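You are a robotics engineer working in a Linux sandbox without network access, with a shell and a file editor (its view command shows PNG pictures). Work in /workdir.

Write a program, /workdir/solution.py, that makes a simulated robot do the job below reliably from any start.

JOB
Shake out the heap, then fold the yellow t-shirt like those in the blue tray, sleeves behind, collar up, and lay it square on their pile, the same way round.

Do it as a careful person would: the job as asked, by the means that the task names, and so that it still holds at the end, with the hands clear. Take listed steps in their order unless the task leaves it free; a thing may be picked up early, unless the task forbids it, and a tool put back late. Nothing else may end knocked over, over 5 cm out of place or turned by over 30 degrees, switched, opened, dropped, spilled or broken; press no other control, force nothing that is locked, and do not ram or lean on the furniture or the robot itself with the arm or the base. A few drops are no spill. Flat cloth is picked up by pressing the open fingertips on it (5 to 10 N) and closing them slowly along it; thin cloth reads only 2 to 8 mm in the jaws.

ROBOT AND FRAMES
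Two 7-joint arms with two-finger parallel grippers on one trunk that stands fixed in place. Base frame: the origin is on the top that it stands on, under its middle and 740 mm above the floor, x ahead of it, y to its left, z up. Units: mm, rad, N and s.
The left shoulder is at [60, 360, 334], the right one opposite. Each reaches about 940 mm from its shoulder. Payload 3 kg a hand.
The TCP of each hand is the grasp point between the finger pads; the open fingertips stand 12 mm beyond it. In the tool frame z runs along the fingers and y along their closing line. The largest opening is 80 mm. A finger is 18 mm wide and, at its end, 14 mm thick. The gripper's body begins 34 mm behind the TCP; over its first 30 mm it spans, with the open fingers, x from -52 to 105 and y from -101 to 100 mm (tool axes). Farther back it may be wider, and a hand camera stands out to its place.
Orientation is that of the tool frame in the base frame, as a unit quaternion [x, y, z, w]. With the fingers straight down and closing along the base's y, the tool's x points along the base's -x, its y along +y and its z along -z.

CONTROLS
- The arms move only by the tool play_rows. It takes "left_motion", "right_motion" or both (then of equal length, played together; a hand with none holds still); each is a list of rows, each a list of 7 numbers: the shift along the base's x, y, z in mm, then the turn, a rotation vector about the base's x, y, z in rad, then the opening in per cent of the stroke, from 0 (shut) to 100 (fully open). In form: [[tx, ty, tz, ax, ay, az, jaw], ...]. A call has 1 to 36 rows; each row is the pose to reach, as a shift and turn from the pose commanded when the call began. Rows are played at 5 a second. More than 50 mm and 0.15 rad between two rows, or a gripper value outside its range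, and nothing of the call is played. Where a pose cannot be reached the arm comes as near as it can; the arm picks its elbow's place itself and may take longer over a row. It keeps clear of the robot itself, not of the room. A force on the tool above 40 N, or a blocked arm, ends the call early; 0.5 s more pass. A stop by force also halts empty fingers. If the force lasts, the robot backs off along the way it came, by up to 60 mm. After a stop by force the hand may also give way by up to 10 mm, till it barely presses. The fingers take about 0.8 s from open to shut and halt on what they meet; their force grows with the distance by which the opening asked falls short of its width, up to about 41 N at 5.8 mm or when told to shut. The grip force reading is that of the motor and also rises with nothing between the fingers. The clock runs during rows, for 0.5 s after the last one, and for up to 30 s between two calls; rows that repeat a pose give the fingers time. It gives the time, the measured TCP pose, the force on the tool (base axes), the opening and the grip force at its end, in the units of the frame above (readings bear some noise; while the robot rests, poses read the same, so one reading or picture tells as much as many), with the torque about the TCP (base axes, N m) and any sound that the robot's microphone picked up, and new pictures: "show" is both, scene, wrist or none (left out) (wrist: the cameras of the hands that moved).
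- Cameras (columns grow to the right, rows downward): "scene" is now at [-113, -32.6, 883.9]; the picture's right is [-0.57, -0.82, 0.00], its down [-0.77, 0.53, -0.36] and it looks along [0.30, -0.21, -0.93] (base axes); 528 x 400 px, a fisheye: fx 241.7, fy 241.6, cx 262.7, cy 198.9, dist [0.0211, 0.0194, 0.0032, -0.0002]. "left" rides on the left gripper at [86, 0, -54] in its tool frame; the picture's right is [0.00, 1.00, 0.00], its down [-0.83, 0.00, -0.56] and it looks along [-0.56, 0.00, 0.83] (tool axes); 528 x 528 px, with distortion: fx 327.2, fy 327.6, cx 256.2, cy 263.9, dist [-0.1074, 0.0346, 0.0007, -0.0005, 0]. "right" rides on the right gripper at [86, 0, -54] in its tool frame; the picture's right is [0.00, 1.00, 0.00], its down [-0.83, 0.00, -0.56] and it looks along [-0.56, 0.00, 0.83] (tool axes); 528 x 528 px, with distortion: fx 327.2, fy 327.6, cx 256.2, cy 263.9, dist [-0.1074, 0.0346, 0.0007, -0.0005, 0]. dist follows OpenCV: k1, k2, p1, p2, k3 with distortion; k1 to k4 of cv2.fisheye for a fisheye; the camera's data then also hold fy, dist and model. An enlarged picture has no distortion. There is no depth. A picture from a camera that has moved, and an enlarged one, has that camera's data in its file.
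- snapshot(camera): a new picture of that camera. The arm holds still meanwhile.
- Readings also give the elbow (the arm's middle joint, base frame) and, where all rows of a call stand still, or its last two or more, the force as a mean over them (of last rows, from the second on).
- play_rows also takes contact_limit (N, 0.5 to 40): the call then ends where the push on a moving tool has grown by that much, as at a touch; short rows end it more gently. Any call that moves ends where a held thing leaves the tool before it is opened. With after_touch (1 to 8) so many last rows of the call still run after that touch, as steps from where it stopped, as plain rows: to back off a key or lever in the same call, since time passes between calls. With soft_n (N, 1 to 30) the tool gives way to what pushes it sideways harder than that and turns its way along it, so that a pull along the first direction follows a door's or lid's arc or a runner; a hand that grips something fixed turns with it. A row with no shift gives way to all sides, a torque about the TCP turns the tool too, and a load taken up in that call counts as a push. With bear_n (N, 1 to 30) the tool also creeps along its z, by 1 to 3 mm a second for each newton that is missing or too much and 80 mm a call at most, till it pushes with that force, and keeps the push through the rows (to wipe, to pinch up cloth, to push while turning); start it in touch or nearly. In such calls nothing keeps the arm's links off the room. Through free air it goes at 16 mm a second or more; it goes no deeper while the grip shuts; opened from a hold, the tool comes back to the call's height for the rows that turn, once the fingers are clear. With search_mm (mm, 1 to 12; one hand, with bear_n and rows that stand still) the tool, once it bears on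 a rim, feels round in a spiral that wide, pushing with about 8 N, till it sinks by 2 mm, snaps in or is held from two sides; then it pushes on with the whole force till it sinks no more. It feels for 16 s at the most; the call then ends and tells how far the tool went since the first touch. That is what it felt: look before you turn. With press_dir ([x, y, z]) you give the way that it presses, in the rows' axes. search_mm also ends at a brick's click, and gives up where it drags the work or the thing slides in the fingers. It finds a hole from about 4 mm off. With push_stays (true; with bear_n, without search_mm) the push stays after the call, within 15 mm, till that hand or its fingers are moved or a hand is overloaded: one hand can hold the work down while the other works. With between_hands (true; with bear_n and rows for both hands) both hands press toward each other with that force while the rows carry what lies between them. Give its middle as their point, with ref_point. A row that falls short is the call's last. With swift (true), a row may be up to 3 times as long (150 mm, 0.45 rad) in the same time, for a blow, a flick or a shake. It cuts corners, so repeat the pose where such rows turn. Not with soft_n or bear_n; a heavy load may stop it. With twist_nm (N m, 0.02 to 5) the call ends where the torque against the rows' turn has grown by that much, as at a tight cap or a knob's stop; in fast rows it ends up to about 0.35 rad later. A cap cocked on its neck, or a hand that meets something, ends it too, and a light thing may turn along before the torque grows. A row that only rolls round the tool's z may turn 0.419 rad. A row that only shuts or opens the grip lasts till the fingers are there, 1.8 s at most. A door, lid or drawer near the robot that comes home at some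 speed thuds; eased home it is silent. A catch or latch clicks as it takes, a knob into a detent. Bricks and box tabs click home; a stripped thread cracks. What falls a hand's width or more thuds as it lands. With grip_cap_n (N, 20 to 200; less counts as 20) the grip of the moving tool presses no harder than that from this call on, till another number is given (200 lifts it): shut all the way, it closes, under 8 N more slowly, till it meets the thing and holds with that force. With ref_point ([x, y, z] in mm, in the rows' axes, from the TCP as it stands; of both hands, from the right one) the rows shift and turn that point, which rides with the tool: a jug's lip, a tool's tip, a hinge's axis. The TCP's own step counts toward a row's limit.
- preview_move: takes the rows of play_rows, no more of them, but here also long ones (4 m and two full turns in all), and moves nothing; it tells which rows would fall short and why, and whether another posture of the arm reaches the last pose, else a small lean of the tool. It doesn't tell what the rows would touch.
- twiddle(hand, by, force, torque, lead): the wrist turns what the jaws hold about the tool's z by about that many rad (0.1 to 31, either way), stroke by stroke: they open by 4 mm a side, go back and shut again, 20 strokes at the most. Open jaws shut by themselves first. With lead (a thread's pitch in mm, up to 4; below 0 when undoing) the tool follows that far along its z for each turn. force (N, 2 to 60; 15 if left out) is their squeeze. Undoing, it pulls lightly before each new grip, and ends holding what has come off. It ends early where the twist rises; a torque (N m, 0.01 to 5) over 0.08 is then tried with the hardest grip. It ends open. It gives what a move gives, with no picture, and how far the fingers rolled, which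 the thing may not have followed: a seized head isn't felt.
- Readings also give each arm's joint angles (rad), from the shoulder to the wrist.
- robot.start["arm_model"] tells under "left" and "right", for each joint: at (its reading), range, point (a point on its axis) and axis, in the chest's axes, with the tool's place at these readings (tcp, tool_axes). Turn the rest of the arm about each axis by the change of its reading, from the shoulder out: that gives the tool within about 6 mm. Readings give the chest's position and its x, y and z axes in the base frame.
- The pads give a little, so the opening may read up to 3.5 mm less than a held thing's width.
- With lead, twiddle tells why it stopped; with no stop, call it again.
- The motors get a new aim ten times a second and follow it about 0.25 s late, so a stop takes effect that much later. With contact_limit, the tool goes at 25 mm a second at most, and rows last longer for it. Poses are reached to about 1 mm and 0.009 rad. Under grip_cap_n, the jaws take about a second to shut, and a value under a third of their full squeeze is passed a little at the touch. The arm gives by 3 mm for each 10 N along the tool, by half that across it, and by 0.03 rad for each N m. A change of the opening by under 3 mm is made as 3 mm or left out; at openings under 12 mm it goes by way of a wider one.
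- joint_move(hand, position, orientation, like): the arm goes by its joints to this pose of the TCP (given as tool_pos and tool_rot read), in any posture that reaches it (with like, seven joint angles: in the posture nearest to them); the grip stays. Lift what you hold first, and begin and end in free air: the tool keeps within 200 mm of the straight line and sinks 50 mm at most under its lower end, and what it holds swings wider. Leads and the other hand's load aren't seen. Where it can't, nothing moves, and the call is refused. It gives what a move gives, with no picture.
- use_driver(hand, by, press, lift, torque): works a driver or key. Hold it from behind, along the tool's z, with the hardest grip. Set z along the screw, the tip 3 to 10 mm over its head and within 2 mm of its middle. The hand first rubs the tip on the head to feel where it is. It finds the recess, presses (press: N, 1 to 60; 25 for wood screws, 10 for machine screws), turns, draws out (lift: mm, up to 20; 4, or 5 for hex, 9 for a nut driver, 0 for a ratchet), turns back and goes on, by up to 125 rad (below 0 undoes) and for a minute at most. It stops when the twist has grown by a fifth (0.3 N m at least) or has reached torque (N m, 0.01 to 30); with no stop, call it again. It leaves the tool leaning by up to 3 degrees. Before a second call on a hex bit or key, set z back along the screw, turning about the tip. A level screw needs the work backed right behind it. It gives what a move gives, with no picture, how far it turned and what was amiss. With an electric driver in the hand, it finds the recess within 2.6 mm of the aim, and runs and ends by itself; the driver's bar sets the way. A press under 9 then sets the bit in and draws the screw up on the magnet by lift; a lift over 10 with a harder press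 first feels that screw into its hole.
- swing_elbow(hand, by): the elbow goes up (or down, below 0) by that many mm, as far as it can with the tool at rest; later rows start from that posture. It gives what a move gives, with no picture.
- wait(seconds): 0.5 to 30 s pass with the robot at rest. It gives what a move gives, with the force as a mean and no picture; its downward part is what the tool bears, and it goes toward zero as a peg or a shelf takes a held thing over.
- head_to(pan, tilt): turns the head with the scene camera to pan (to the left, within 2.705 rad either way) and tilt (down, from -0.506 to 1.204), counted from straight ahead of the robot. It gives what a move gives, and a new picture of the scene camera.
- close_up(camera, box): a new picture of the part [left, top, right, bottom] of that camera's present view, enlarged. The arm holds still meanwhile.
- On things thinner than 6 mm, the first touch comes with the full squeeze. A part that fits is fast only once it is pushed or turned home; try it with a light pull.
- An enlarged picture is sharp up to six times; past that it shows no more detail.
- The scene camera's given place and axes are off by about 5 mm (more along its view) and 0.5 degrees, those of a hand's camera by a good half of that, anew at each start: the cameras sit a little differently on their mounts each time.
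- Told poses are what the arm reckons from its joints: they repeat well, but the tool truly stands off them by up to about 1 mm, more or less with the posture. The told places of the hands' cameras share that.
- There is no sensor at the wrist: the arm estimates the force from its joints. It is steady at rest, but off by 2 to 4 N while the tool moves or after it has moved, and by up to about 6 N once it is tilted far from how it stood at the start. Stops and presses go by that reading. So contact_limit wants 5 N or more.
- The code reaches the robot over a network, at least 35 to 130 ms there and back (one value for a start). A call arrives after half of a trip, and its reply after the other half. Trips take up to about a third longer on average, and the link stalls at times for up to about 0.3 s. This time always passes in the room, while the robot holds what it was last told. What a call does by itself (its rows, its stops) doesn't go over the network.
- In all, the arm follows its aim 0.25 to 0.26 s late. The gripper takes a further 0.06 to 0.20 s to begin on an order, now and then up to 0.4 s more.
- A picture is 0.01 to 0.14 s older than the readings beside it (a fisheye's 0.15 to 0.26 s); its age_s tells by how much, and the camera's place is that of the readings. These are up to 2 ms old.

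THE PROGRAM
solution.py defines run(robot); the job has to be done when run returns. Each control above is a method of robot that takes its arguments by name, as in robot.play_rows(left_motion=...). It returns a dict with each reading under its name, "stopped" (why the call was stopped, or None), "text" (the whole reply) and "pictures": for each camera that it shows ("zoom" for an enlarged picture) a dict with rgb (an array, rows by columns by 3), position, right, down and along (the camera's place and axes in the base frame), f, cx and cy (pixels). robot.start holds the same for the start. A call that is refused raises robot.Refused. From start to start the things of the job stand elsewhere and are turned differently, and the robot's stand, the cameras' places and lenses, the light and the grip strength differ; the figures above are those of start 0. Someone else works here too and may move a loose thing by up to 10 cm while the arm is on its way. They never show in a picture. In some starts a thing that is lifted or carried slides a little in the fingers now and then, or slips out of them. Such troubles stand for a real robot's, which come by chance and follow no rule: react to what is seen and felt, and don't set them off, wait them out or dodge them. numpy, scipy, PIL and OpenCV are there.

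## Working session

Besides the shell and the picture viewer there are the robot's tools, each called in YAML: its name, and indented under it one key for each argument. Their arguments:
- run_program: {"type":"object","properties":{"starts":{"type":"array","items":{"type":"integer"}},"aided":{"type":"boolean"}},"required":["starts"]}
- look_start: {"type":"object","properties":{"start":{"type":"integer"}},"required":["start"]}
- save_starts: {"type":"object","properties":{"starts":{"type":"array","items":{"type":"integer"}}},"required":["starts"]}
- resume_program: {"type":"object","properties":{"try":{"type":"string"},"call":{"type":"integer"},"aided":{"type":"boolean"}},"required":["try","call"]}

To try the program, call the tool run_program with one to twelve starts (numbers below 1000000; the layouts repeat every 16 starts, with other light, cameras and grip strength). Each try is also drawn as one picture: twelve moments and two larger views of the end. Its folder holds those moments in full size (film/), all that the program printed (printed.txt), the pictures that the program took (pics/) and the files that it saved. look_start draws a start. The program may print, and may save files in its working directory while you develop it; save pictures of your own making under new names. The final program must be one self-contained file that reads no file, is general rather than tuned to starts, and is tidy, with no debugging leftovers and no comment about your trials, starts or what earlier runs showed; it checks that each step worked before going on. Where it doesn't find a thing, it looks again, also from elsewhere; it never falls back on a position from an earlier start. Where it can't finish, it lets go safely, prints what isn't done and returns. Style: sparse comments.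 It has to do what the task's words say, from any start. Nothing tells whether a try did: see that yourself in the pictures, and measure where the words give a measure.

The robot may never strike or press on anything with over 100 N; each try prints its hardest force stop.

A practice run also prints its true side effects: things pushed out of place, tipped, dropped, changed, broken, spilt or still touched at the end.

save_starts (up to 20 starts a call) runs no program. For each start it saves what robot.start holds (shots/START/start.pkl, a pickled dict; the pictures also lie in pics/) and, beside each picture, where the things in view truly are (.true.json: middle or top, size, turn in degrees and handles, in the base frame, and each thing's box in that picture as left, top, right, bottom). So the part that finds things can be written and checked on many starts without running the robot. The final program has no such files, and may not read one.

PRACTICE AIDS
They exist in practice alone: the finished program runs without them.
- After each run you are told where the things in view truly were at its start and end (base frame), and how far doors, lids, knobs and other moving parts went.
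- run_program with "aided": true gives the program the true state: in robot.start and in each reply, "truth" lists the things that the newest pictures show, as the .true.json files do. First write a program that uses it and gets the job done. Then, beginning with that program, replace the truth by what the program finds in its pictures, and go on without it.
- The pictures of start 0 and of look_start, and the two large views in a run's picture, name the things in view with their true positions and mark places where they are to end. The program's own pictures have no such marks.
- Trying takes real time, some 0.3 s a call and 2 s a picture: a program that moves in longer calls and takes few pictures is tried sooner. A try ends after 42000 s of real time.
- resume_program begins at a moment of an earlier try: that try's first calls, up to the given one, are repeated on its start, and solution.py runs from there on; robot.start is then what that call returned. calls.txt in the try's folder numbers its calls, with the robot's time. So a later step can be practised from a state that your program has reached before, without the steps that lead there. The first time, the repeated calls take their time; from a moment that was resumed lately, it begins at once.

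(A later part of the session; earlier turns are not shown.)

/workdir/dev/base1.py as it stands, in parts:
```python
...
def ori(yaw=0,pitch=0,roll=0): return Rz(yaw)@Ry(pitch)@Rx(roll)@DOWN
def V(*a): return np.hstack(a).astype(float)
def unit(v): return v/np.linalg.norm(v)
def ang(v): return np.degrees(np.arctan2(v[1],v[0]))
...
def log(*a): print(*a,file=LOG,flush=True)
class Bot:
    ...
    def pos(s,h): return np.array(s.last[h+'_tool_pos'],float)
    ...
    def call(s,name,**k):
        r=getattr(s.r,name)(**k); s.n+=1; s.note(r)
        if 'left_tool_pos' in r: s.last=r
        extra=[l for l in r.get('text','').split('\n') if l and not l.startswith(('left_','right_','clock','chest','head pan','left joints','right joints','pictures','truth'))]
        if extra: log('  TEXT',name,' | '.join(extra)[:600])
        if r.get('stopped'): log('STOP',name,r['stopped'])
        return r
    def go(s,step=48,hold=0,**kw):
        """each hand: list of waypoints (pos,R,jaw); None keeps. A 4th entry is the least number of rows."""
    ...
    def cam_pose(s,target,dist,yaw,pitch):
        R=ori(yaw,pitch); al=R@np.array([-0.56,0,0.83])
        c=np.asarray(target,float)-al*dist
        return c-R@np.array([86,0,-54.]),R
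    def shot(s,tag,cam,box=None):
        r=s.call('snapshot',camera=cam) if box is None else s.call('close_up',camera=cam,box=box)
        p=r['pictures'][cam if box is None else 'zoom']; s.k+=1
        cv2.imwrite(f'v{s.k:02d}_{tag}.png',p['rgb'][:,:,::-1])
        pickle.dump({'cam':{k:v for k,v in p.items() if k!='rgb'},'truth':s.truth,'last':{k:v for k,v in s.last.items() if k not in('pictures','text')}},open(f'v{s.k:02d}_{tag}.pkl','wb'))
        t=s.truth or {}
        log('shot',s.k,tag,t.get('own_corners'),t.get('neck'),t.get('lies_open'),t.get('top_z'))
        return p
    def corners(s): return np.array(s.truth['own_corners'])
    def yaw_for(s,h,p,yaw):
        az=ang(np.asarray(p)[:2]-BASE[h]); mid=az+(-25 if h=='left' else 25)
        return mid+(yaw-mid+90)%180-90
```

```bash
cd /workdir; sed -E 's/ F\[[^]]*\]//g' runs/006_start7/log.txt | cut -c1-520
```

```text
/workdir/runs/006_start7
1  t=2.9 real=8 l: [430, 301, 251] gap 79.9 r: [429, -300, 250] gap 79.9
keys
  TEXT preview_move every row is in reach
{'stopped': None, 'text': 'every row is in reach', 'every row is in reach': ''}
3  t=5.2 real=13 l: [450, 200, 199] gap 79.9 r: [451, -200, 199] gap 79.9
closing in 90
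  TEXT play_rows stops so far: 1 | stopped in row 10 (left hand): the arm was blocked (arm near the other arm); the commanded pose is now the measured one
STOP play_rows stopped in row 10 (left hand): the arm was blocked (arm near the other arm); the commanded pose is now the measured one
4  t=9.9 real=26 l: [450, 55, 200] gap 79.9 r: [450, -55, 200] gap 79.9
  TEXT play_rows stops so far: 1
5  t=12.6 real=33 l: [450, 199, 200] gap 79.9 r: [450, -201, 200] gap 79.9
closing in 45
  TEXT play_rows stops so far: 2, the hardest at 51 N | stopped in row 9 (right hand): the force on the tool passed its limit at 51 N (the readings are from after the stop) (hand on the other arm); the commanded pose is now the measured one
STOP play_rows stopped in row 9 (right hand): the force on the tool passed its limit at 51 N (the readings are from after the stop) (hand on the other arm); the commanded pose is now the measured one
6  t=15.3 real=41 l: [453, 80, 197] gap 79.9 r: [452, -78, 196] gap 79.9
  TEXT play_rows stops so far: 2, the hardest at 51 N
7  t=17.3 real=46 l: [449, 199, 201] gap 79.9 r: [450, -202, 199] gap 79.9
closing in 0
  TEXT play_rows stops so far: 3, the hardest at 51 N | stopped in row 7 (right hand): the force on the tool passed its limit at 40 N (the readings are from after the stop) (hand on the other arm); the commanded pose is now the measured one
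STOP play_rows stopped in row 7 (right hand): the force on the tool passed its limit at 40 N (the readings are from after the stop) (hand on the other arm); the commanded pose is now the measured one
8  t=19.2 real=51 l: [450, 105, 200] gap 79.9 r: [450, -105, 200] gap 79.9
  TEXT play_rows stops so far: 3, the hardest at 51 N
9  t=22.4 real=59 l: [450, 200, 200] gap 79.9 r: [450, -200, 199] gap 79.9
  TEXT play_rows stops so far: 3, the hardest at 51 N
10  t=23.6 real=62 l: [450, 160, 200] gap 79.9 r: [450, -160, 200] gap 79.9
closing in tilted
  TEXT play_rows stops so far: 4, the hardest at 57 N | stopped in row 8 (right hand): the force on the tool passed its limit at 57 N (the readings are from after the stop) (hand on the other arm); the commanded pose is now the measured one
STOP play_rows stopped in row 8 (right hand): the force on the tool passed its limit at 57 N (the readings are from after the stop) (hand on the other arm); the commanded pose is now the measured one
11  t=25.9 real=67 l: [454, 30, 198] gap 79.9 r: [453, -32, 199] gap 79.9
  TEXT play_rows stops so far: 4, the hardest at 57 N
12  t=28.9 real=75 l: [450, 301, 251] gap 79.9 r: [400, -362, 199] gap 79.9
  TEXT play_rows stops so far: 4, the hardest at 57 N
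13  t=30.5 real=79 l: [450, 300, 250] gap 79.9 r: [400, -360, 30] gap 79.9
inward 0 0
  TEXT play_rows right hand out of reach, approached as far as the arm can: row 7 (row 7: joint 4, 6 at its end (1 is at the shoulder); short by 10.0 mm and 0.0 rad) | stops so far: 4, the hardest at 57 N
14  t=32.9 real=85 l: [450, 300, 250] gap 79.9 r: [271, -360, 30] gap 79.9
[-0.937, 0.613, 1.136, 3.028, 1.307, -0.569, -1.143]
  TEXT play_rows stops so far: 4, the hardest at 57 N
15  t=34.5 real=89 l: [450, 300, 250] gap 79.9 r: [400, -360, 100] gap 79.9
  TEXT play_rows stops so far: 4, the hardest at 57 N
16  t=37.4 real=97 l: [450, 300, 250] gap 79.9 r: [400, -360, 30] gap 79.9
inward 90 0
  TEXT play_rows right hand out of reach, approached as far as the arm can: row 7 (row 7: the arm would meet the robot's body; short by 6.0 mm and 0.0 rad) | stops so far: 4, the hardest at 57 N
17  t=39.5 real=103 l: [450, 300, 250] gap 79.9 r: [266, -360, 30] gap 79.9
[0.323, 0.244, 0.037, 2.892, 2.147, -0.01, -3.355]
  TEXT play_rows stops so far: 4, the hardest at 57 N
18  t=42.5 real=111 l: [450, 300, 250] gap 79.9 r: [400, -360, 100] gap 79.9
  TEXT play_rows stops so far: 4, the hardest at 57 N
19  t=45.9 real=120 l: [450, 300, 250] gap 79.9 r: [400, -360, 30] gap 79.9
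inward 0 20
  TEXT play_rows right hand out of reach, approached as far as the arm can: row 9 (row 9: the arm would meet the robot's body; short by 21.0 mm and 0.0 rad) | stops so far: 4, the hardest at 57 N
20  t=48.2 real=126 l: [450, 300, 250] gap 79.9 r: [241, -360, 30] gap 79.9
[1.733, 0.627, -1.197, 3.002, 1.279, 0.777, -0.812]
  TEXT play_rows stops so far: 4, the hardest at 57 N
21  t=49.8 real=130 l: [450, 300, 250] gap 79.9 r: [400, -361, 100] gap 79.9
  TEXT play_rows stops so far: 4, the hardest at 57 N
22  t=54.4 real=141 l: [450, 300, 250] gap 79.9 r: [400, -360, 30] gap 79.9
inward 150 0
  TEXT play_rows right hand out of reach, approached as far as the arm can: row 10 (row 10: the arm would meet the robot's body; short by 15.0 mm and 0.0 rad) | stops so far: 4, the hardest at 57 N
23  t=59.4 real=153 l: [450, 300, 250] gap 79.9 r: [216, -360, 30] gap 79.9
[-0.641, 0.22, 0.227, 2.986, -2.407, 0.079, -0.623]
  TEXT play_rows stops so far: 4, the hardest at 57 N
24  t=61.8 real=159 l: [450, 300, 250] gap 79.9 r: [400, -359, 101] gap 79.9
  TEXT play_rows right hand out of reach, approached as far as the arm can: row 14 (row 14: joint 6, 7 at its end (1 is at the shoulder); short by 5.0 mm and 0.052 rad) | stops so far: 4, the hardest at 57 N
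25  t=65.2 real=167 l: [450, 300, 250] gap 79.9 r: [399, -217, 98] gap 79.9
  TEXT play_rows right hand out of reach, approached as far as the arm can: row 1 (row 1: joint 6, 7 at its end (1 is at the shoulder); short by 12.0 mm and 0.017 rad) | stops so far: 4, the hardest at 57 N
26  t=66.0 real=170 l: [450, 300, 250] gap 79.9 r: [399, -185, 86] gap 79.9
to post
  TEXT play_rows right hand out of reach, approached as far as the arm can: row 17 (row 17: the arm would meet the robot's body; short by 21.0 mm and 0.035 rad) | stops so far: 4, the hardest at 57 N
27  t=70.0 real=181 l: [450, 300, 250] gap 79.9 r: [134, -21, 36] gap 79.9
[1.969, 0.609, -0.803, 2.423, -2.1, -0.496, 2.089]
  TEXT play_rows right hand out of reach, approached as far as the arm can: row 2 (row 2: joint 6, 7 at its end (1 is at the shoulder); short by 35.0 mm and 0.07 rad) | stops so far: 4, the hardest at 57 N
28  t=70.9 real=183 l: [450, 300, 250] gap 79.9 r: [181, -37, 64] gap 79.9
  TEXT play_rows right hand out of reach, approached as far as the arm can: row 1 (row 1: joint 6, 7 at its end (1 is at the shoulder); short by 41.0 mm and 0.035 rad) | stops so far: 4, the hardest at 57 N
29  t=71.7 real=187 l: [450, 300, 250] gap 79.9 r: [183, -37, 68] gap 79.9
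to post high
  TEXT play_rows right hand out of reach, approached as far as the arm can: row 1 (row 1: joint 6, 7 at its end (1 is at the shoulder); short by 12.0 mm and 0.017 rad) | stops so far: 4, the hardest at 57 N
30  t=72.5 real=189 l: [450, 300, 250] gap 79.9 r: [179, -38, 75] gap 79.9
[2.016, 0.555, -1.007, 2.466, -2.135, -0.564, 2.087]
  TEXT play_rows right hand out of reach, approached as far as the arm can: row 1 (row 1: joint 6, 7 at its end (1 is at the shoulder); short by 33.0 mm and 0.07 rad) | stops so far: 4, the hardest at 57 N
31  t=73.3 real=191 l: [450, 300, 250] gap 79.9 r: [187, -43, 81] gap 79.9
  TEXT play_rows right hand out of reach, approached as far as the arm can: row 6 (row 6: joint 6, 7 at its end (1 is at the shoulder); short by 47.0 mm and 0.087 rad) | stops so far: 4, the hardest at 57 N
32  t=75.1 real=196 l: [450, 300, 250] gap 79.9 r: [384, -166, 74] gap 79.9
outward 0
  TEXT play_rows right hand out of reach, approached as far as the arm can: row 2 (row 2: joint 6, 7 at its end (1 is at the shoulder); short by 20.0 mm and 0.0 rad) | stops so far: 4, the hardest at 57 N
33  t=76.2 real=200 l: [450, 300, 250] gap 79.9 r: [402, -172, 74] gap 79.9
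[1.098, 0.571, -0.785, 2.267, -2.318, -0.572, 2.073]
  TEXT play_rows right hand out of reach, approached as far as the arm can: row 5 (row 5: joint 6, 7 at its end (1 is at the shoulder); short by 23.0 mm and 0.052 rad) | stops so far: 4, the hardest at 57 N
34  t=77.8 real=204 l: [450, 300, 250] gap 79.9 r: [568, -279, 70] gap 79.9
outward -20
  TEXT play_rows right hand out of reach, approached as far as the arm can: row 1 (row 1: joint 6, 7 at its end (1 is at the shoulder); short by 11.0 mm and 0.017 rad) | stops so far: 4, the hardest at 57 N
35  t=78.6 real=206 l: [450, 300, 250] gap 79.9 r: [576, -280, 69] gap 79.9
[0.625, 0.738, -0.7, 1.93, -2.159, -0.574, 2.093]
  TEXT play_rows stops so far: 4, the hardest at 57 N
36  t=81.2 real=211 l: [450, 300, 250] gap 79.9 r: [700, -359, 69] gap 79.9
outward -40
  TEXT play_rows right hand out of reach, approached as far as the arm can: row 14 (row 14: the arm is stretched; short by 12.0 mm and 0.0 rad) | stops so far: 4, the hardest at 57 N
37  t=84.8 real=220 l: [450, 300, 250] gap 79.9 r: [960, -360, 70] gap 79.9
[-0.199, 1.634, 0.787, 0.428, -1.009, 0.518, 0.22]
  TEXT play_rows stops so far: 4, the hardest at 57 N
38  t=88.8 real=230 l: [450, 300, 251] gap 79.9 r: [400, -360, 450] gap 79.9
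upward 400 0
  TEXT play_rows right hand out of reach, approached as far as the arm can: row 15 (row 15: the arm is stretched; short by 25.0 mm and 0.0 rad) | stops so far: 4, the hardest at 57 N
39  t=92.7 real=240 l: [450, 300, 251] gap 79.9 r: [400, -360, 800] gap 79.9
[-2.238, -0.148, 1.895, 0.522, 0.255, 2.559, -0.122]
  TEXT play_rows stops so far: 4, the hardest at 57 N
40  t=97.0 real=253 l: [450, 300, 251] gap 79.9 r: [600, -362, 450] gap 79.9
upward 600 0
  TEXT play_rows right hand out of reach, approached as far as the arm can: row 11 (row 11: the arm is stretched; short by 25.0 mm and 0.0 rad) | stops so far: 4, the hardest at 57 N
41  t=100.1 real=260 l: [450, 301, 251] gap 79.9 r: [600, -360, 686] gap 79.9
[-0.372, 0.489, 0.932, 0.489, -0.522, 2.274, 0.147]
  TEXT play_rows stops so far: 4, the hardest at 57 N
42  t=102.4 real=266 l: [450, 300, 251] gap 79.9 r: [600, -360, 450] gap 79.9
upward 600 -30
  TEXT play_rows right hand out of reach, approached as far as the arm can: row 16 (row 16: the arm is stretched; short by 26.0 mm and 0.0 rad) | stops so far: 4, the hardest at 57 N
43  t=106.5 real=275 l: [450, 301, 251] gap 79.9 r: [598, -362, 823] gap 79.9
[-0.442, 0.321, 0.897, 0.473, -0.452, 1.901, 0.093]
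  TEXT play_rows stops so far: 4, the hardest at 57 N
44  t=110.1 real=283 l: [450, 300, 251] gap 79.9 r: [700, -360, 450] gap 79.9
upward 700 -30
  TEXT play_rows right hand out of reach, approached as far as the arm can: row 13 (row 13: the arm is stretched; short by 8.0 mm and 0.0 rad) | stops so far: 4, the hardest at 57 N
45  t=113.5 real=291 l: [450, 300, 251] gap 79.9 r: [700, -359, 750] gap 79.9
[-2.723, -0.532, 2.033, 0.503, 0.726, 1.754, -0.141]
  TEXT play_rows stops so far: 4, the hardest at 57 N
46  t=116.6 real=298 l: [450, 300, 251] gap 79.9 r: [449, -300, 400] gap 79.9
swift x
  TEXT play_rows stops so far: 4, the hardest at 57 N
47  t=118.5 real=303 l: [450, 300, 251] gap 79.9 r: [451, -301, 400] gap 79.9
swift z
  TEXT play_rows stops so far: 4, the hardest at 57 N
48  t=119.9 real=306 l: [450, 300, 251] gap 79.9 r: [449, -300, 400] gap 79.9
swift y
  TEXT play_rows stops so far: 4, the hardest at 57 N
49  t=121.6 real=310 l: [450, 300, 251] gap 79.9 r: [450, -300, 400] gap 79.9
plain x
  TEXT play_rows stops so far: 4, the hardest at 57 N
50  t=123.8 real=316 l: [450, 300, 251] gap 79.9 r: [451, -300, 400] gap 79.9
jaw
  TEXT play_rows stops so far: 4, the hardest at 57 N
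51  t=125.2 real=320 l: [450, 300, 251] gap 79.9 r: [450, -300, 400] gap 0.0
jaw
  TEXT play_rows stops so far: 4, the hardest at 57 N
52  t=126.4 real=323 l: [450, 300, 251] gap 79.9 r: [450, -300, 400] gap 40.0
jaw5
  TEXT play_rows stops so far: 4, the hardest at 57 N
53  t=128.1 real=328 l: [450, 300, 251] gap 79.9 r: [450, -300, 400] gap 0.0
jaw+move
  TEXT play_rows stops so far: 4, the hardest at 57 N
54  t=129.3 real=331 l: [450, 300, 251] gap 79.9 r: [450, -300, 401] gap 40.0
```

```bash
cd /workdir; python3 - <<'EOF'
s=open('dev/base1.py').read()
s=s.replace("'pictures','truth'))]","'pictures','truth','stops so far'))]")
open('dev/base1.py','w').write(s)
EOF
cat dev/base1.py > solution.py; cat >> solution.py <<'EOF'
import os
def run(robot):
    try: main(robot)
    except Exception:
        import traceback; log(traceback.format_exc()); print('EXC')
def main(robot):
    b=Bot(robot); c=np.array(b.truth['centre'])
    st=int(os.getcwd().split('start')[-1])
    var={10:(50,11,0,22,'none'),13:(50,15,7,22,'z'),7:(75,10,0,25,'x'),14:(35,12,0,28,'snap'),
         26:(60,10,0,18,'x'),29:(40,11,0,20,'snap'),23:(60,15,7,30,'none'),30:(90,11,0,30,'z')}[st]
    OPEN,ZC,BEAR,INSET,SHAKE=var; log(var)
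    Z=[130,40,400,310]
    def pinch(h,p,y,retry=True):
        R=ori(b.yaw_for(h,p,y))
        b.go(**{h:[(V(p,110),R,OPEN),(V(p,30),None,None),(V(p,ZC),None,None,2)]})
        b.shot('down',h)
        if BEAR: b.go(**{h:[(None,None,None,2),(None,None,0,6)]},bear_n=BEAR)
        else: b.go(**{h:[(None,None,0,5)]})
        b.go(**{h:[(V(p,60),None,None,2)]})
        b.shot('pinched',h)
        if b.last[h+'_finger_gap']<0.8:
            log('MISSED')
            if not retry: raise RuntimeError('missed')
            b.go(**{h:[(None,None,60),(V(p,16),None,None,2)]})
            b.go(**{h:[(None,None,None,3),(None,None,0,8)]},bear_n=9)
            b.go(**{h:[(V(p,60),None,None,2)]})
            b.shot('pinched',h)
            if b.last[h+'_finger_gap']<0.8: raise RuntimeError('missed')
    def shake():
        l,r=b.pos('left'),b.pos('right')
        if SHAKE=='none': return
        D={'z':[(0,0,90),(0,0,-30),(0,0,90),(0,0,-30),(0,0,0)],'x':[(70,0,0),(-60,0,0),(70,0,0),(-60,0,0),(0,0,0)],'snap':[(0,-70,60),(0,0,0),(0,-70,60),(0,0,0)]}[SHAKE]
        b.go(left=[(l+d,) for d in D],right=[(r+np.array(d)*[1,-1,1],) for d in D],step=140)
    def spread(w):
        b.shot('held','scene',Z)
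        l,r=b.pos('left'),b.pos('right')
        b.go(left=[(l+[0,w,0],None,None,4)],right=[(r-[0,w,0],None,None,4)],contact_limit=5)
        l,r=b.pos('left'),b.pos('right')
        b.go(left=[(l-[0,5,0],)],right=[(r+[0,5,0],)])
        shake(); b.shot('spread','scene',Z)
    def lay(x0,x1):
        l,r=b.pos('left'),b.pos('right')
        H=l[2]-b.corners()[:,2].min(); log('H',H)
        P=[(x0,H+20),(x0+90,H-45),(x1,22)]
        b.go(left=[([x,l[1],z],) for x,z in P],right=[([x,r[1],z],) for x,z in P])
    b.go(left=[([c[0],c[1],130],ori(0),60)],right=[([400,-200,330],),([380,-520,330],ori(0))])
    b.go(left=[([c[0],c[1],62],),(None,None,0)])
    b.go(left=[([c[0]+30,c[1]-50,300],),([430,-60,500],ori(-60))],step=90)
    b.call('head_to',pan=0.,tilt=0.95)
    b.shot('hang1','scene',Z)
    L=500-b.corners()[:,2].min()
    b.go(left=[([430,-60,L+15],),([430,40,L-60],),([430,200,L-200],)])
    b.go(right=b.cam_pose([430,-30,0],300,80,10))
    b.shot('tip1','right')
    C=b.corners(); i=np.argmin(C[:,1]+C[:,2]); d=unit(b.pos('left')[:2]-C[i,:2])
    pinch('right',C[i,:2]+d*INSET,ang(d))
    b.go(left=[(None,None,80),([430,300,300],),([400,480,330],ori(-30))])
    b.go(right=[([430,-20,300],),([430,30,665],ori(75))],step=80)
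    b.shot('hang2','scene',[130,0,400,270])
    C=b.corners(); L=665-C[:,2].min(); i=np.argmin(C[:,2]); D=np.linalg.norm(C[i]-b.pos('right')); log('len',L,D,i)
    b.go(right=[([430,60,min(L+15,660)],),([430,-40,L-60],),([430,-200,L-200],)])
    b.go(left=b.cam_pose([430,30,0],300,-80,10))
    b.shot('tip2','left')
    C=b.corners(); d=unit(b.pos('right')[:2]-C[i,:2])
    pinch('left',C[i,:2]+d*INSET,ang(d))
    w=(D-INSET-30)/2
    b.go(left=[([450,60,250],),([480,w,480],ori(-90))],right=[([450,-230,450],),([480,-w,480],ori(90))])
    spread(35)
    lay(320,680)
    C=b.corners()
    near={h:int(np.argmin(np.linalg.norm(C-b.pos(h),axis=1))) for h in HANDS}; log(near)
    f='right' if near['right']<2 else 'left'; k='left' if f=='right' else 'right'; sg=1 if f=='left' else -1
    b.go(**{f:[(None,None,60),(b.pos(f)+[0,0,120],),b.cam_pose([500,sg*30,0],600,-sg*60,15)]})
    b.shot('laid',f); b.shot('laids','scene',Z)
    C=b.corners(); j=5-near[k]
    if j>3: raise RuntimeError('two hems')
    d=unit((np.array(b.truth['neck'])+b.truth['centre'])[:2]/2-C[j,:2])
    pinch(f,C[j,:2]+d*INSET,ang(d))
    w=np.linalg.norm((b.pos('left')-b.pos('right'))[:2])/2-10
    b.go(left=[(b.pos('left')+[0,0,150],),([480,w,520],ori(-90))],right=[(b.pos('right')+[0,0,150],),([480,-w,520],ori(90))])
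    spread(35)
    lay(260,660)
    b.go(left=[(None,None,60),(b.pos('left')+[0,0,120],),([420,480,330],ori(-30))],right=[(None,None,60),(b.pos('right')+[0,0,120],),b.cam_pose([470,0,0],620,60,15)])
    b.shot('flat','right'); b.shot('flatz','right',[80,20,450,390]); b.shot('flats','scene',Z)
EOF
```

```text
(no output)
```

run_program:
  starts: [10,13,7,14,26,29,23,30]
  aided: true

```text
start 10: the program ran to its end; ended at 83 s after 48 calls; force stops 0; side effects: none; picture: runs/007_start10/film.png
truly, at the start (base frame, mm): yellow t-shirt middle [364.0, 270.0, 31.0], its own corners (two of the hem, then the upper outer ends) [[325.0, 289.0, 2.0], [385.0, 294.0, 1.0], [441.0, 322.0, 1.0], [327.0, 223.0, 1.0]], the middle of its top edge [422.0, 267.0, 22.0], 20% lying open; folded yellow t-shirt middle [509.0, 543.0, 35.0], turned 93.0 degrees; folded yellow t-shirt middle [497.0, 537.0, 14.0], turned 91.0 degrees; shirt tray middle [512.0, 538.0, 6.0], turned 92.0 degrees
truly, at the end (base frame, mm): yellow t-shirt middle [567.0, 27.0, 7.0], its own corners (two of the hem, then the upper outer ends) [[370.0, -120.0, 2.0], [393.0, 183.0, 2.0], [582.0, 228.0, 10.0], [667.0, -216.0, 19.0]], the middle of its top edge [578.0, 19.0, 6.0], 66% lying open; folded yellow t-shirt middle [509.0, 543.0, 35.0], turned 93.0 degrees; folded yellow t-shirt middle [497.0, 537.0, 14.0], turned 91.0 degrees; shirt tray middle [512.0, 538.0, 6.0], turned 92.0 degrees

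start 13: the program ran to its end; ended at 97 s after 50 calls; force stops 0; side effects: none; picture: runs/007_start13/film.png
truly, at the start (base frame, mm): yellow t-shirt middle [348.0, 249.0, 31.0], its own corners (two of the hem, then the upper outer ends) [[314.0, 275.0, 2.0], [373.0, 268.0, 1.0], [433.0, 285.0, 1.0], [302.0, 210.0, 1.0]], the middle of its top edge [405.0, 236.0, 22.0], 20% lying open; folded yellow t-shirt middle [525.0, 535.0, 35.0], turned 89.0 degrees; folded yellow t-shirt middle [515.0, 533.0, 14.0], turned 87.0 degrees; shirt tray middle [528.0, 531.0, 6.0], turned 88.0 degrees
truly, at the end (base frame, mm): yellow t-shirt middle [259.0, -123.0, 17.0], its own corners (two of the hem, then the upper outer ends) [[273.0, -344.0, 3.0], [272.0, -105.0, 1.0], [268.0, 124.0, 1.0], [237.0, -333.0, 15.0]], the middle of its top edge [309.0, -99.0, 2.0], 29% lying open; folded yellow t-shirt middle [525.0, 535.0, 35.0], turned 89.0 degrees; folded yellow t-shirt middle [515.0, 533.0, 14.0], turned 87.0 degrees; shirt tray middle [528.0, 531.0, 6.0], turned 88.0 degrees

start 7: the program ran to its end; ended at 28 s after 17 calls; force stops 0; side effects: none; picture: runs/007_start7/film.png
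truly, at the start (base frame, mm): yellow t-shirt middle [322.0, 470.0, 31.0], its own corners (two of the hem, then the upper outer ends) [[293.0, 503.0, 2.0], [350.0, 484.0, 1.0], [413.0, 488.0, 1.0], [269.0, 442.0, 1.0]], the middle of its top edge [375.0, 446.0, 22.0], 20% lying open; folded yellow t-shirt middle [489.0, 753.0, 35.0], turned 91.0 degrees; folded yellow t-shirt middle [479.0, 749.0, 14.0], turned 88.0 degrees; shirt tray middle [492.0, 748.0, 6.0], turned 90.0 degrees
truly, at the end (base frame, mm): yellow t-shirt middle [322.0, 470.0, 30.0], its own corners (two of the hem, then the upper outer ends) [[293.0, 503.0, 2.0], [350.0, 484.0, 1.0], [413.0, 488.0, 2.0], [269.0, 442.0, 1.0]], the middle of its top edge [373.0, 443.0, 21.0], 20% lying open
EXC

start 14: the program ran to its end; ended at 89 s after 50 calls; force stops 0; side effects: none; picture: runs/007_start14/film.png
truly, at the start (base frame, mm): yellow t-shirt middle [377.0, 376.0, 31.0], its own corners (two of the hem, then the upper outer ends) [[348.0, 409.0, 2.0], [405.0, 390.0, 1.0], [468.0, 394.0, 1.0], [324.0, 348.0, 1.0]], the middle of its top edge [429.0, 352.0, 22.0], 20% lying open; folded yellow t-shirt middle [421.0, 648.0, 35.0], turned 93.0 degrees; folded yellow t-shirt middle [410.0, 643.0, 14.0], turned 90.0 degrees; shirt tray middle [424.0, 644.0, 6.0], turned 91.0 degrees
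truly, at the end (base frame, mm): yellow t-shirt middle [572.0, -23.0, 9.0], its own corners (two of the hem, then the upper outer ends) [[416.0, -198.0, 8.0], [350.0, 117.0, 6.0], [666.0, 220.0, 14.0], [652.0, -231.0, 5.0]], the middle of its top edge [591.0, -27.0, 14.0], 66% lying open; folded yellow t-shirt middle [421.0, 648.0, 35.0], turned 93.0 degrees; folded yellow t-shirt middle [410.0, 643.0, 14.0], turned 90.0 degrees; shirt tray middle [424.0, 644.0, 6.0], turned 91.0 degrees

start 26: the program ran to its end; ended at 88 s after 50 calls; force stops 0; side effects: none; picture: runs/007_start26/film.png
truly, at the start (base frame, mm): yellow t-shirt middle [364.0, 270.0, 31.0], its own corners (two of the hem, then the upper outer ends) [[325.0, 289.0, 2.0], [385.0, 294.0, 1.0], [441.0, 322.0, 1.0], [327.0, 223.0, 1.0]], the middle of its top edge [422.0, 267.0, 22.0], 20% lying open; folded yellow t-shirt middle [509.0, 543.0, 35.0], turned 93.0 degrees; folded yellow t-shirt middle [497.0, 537.0, 14.0], turned 91.0 degrees; shirt tray middle [512.0, 538.0, 6.0], turned 92.0 degrees
truly, at the end (base frame, mm): yellow t-shirt middle [573.0, 54.0, 8.0], its own corners (two of the hem, then the upper outer ends) [[362.0, -75.0, 2.0], [465.0, 192.0, 2.0], [647.0, 206.0, 1.0], [671.0, -184.0, 18.0]], the middle of its top edge [552.0, 39.0, 6.0], 58% lying open; folded yellow t-shirt middle [509.0, 543.0, 35.0], turned 93.0 degrees; folded yellow t-shirt middle [497.0, 537.0, 14.0], turned 91.0 degrees; shirt tray middle [512.0, 538.0, 6.0], turned 92.0 degrees

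start 29: the program ran to its end; ended at 88 s after 50 calls; force stops 0; side effects: none; picture: runs/007_start29/film.png
truly, at the start (base frame, mm): yellow t-shirt middle [348.0, 249.0, 31.0], its own corners (two of the hem, then the upper outer ends) [[314.0, 275.0, 2.0], [373.0, 268.0, 1.0], [433.0, 285.0, 1.0], [302.0, 210.0, 1.0]], the middle of its top edge [405.0, 236.0, 22.0], 20% lying open; folded yellow t-shirt middle [525.0, 535.0, 35.0], turned 89.0 degrees; folded yellow t-shirt middle [515.0, 533.0, 14.0], turned 87.0 degrees; shirt tray middle [528.0, 531.0, 6.0], turned 88.0 degrees
truly, at the end (base frame, mm): yellow t-shirt middle [565.0, 18.0, 5.0], its own corners (two of the hem, then the upper outer ends) [[361.0, -160.0, 2.0], [354.0, 153.0, 2.0], [647.0, 265.0, 13.0], [671.0, -216.0, 19.0]], the middle of its top edge [587.0, 23.0, 6.0], 74% lying open; folded yellow t-shirt middle [525.0, 535.0, 35.0], turned 89.0 degrees; folded yellow t-shirt middle [515.0, 533.0, 14.0], turned 87.0 degrees; shirt tray middle [528.0, 531.0, 6.0], turned 88.0 degrees

start 23: the program ran to its end; ended at 91 s after 48 calls; force stops 0; side effects: none; picture: runs/007_start23/film.png
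truly, at the start (base frame, mm): yellow t-shirt middle [322.0, 470.0, 31.0], its own corners (two of the hem, then the upper outer ends) [[293.0, 503.0, 2.0], [350.0, 484.0, 1.0], [413.0, 488.0, 1.0], [269.0, 442.0, 1.0]], the middle of its top edge [375.0, 446.0, 22.0], 20% lying open; folded yellow t-shirt middle [489.0, 753.0, 35.0], turned 91.0 degrees; folded yellow t-shirt middle [479.0, 749.0, 14.0], turned 88.0 degrees; shirt tray middle [492.0, 748.0, 6.0], turned 90.0 degrees
truly, at the end (base frame, mm): yellow t-shirt middle [613.0, -28.0, 14.0], its own corners (two of the hem, then the upper outer ends) [[651.0, -235.0, 10.0], [459.0, -44.0, 8.0], [637.0, 232.0, 5.0], [678.0, -208.0, 8.0]], the middle of its top edge [544.0, 2.0, 2.0], 36% lying open; folded yellow t-shirt middle [489.0, 753.0, 35.0], turned 91.0 degrees; folded yellow t-shirt middle [479.0, 749.0, 14.0], turned 88.0 degrees; shirt tray middle [492.0, 748.0, 6.0], turned 90.0 degrees

start 30: the program ran to its end; ended at 94 s after 50 calls; force stops 0; side effects: none; picture: runs/007_start30/film.png
truly, at the start (base frame, mm): yellow t-shirt middle [377.0, 376.0, 31.0], its own corners (two of the hem, then the upper outer ends) [[348.0, 409.0, 2.0], [405.0, 390.0, 1.0], [468.0, 394.0, 1.0], [324.0, 348.0, 1.0]], the middle of its top edge [429.0, 352.0, 22.0], 20% lying open; folded yellow t-shirt middle [421.0, 648.0, 35.0], turned 93.0 degrees; folded yellow t-shirt middle [410.0, 643.0, 14.0], turned 90.0 degrees; shirt tray middle [424.0, 644.0, 6.0], turned 91.0 degrees
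truly, at the end (base frame, mm): yellow t-shirt middle [630.0, 1.0, 17.0], its own corners (two of the hem, then the upper outer ends) [[435.0, -131.0, 2.0], [641.0, -131.0, 9.0], [657.0, 148.0, 2.0], [658.0, -130.0, 18.0]], the middle of its top edge [646.0, 105.0, 2.0], 28% lying open; folded yellow t-shirt middle [421.0, 648.0, 35.0], turned 93.0 degrees; folded yellow t-shirt middle [410.0, 643.0, 14.0], turned 90.0 degrees; shirt tray middle [424.0, 644.0, 6.0], turned 91.0 degrees
```

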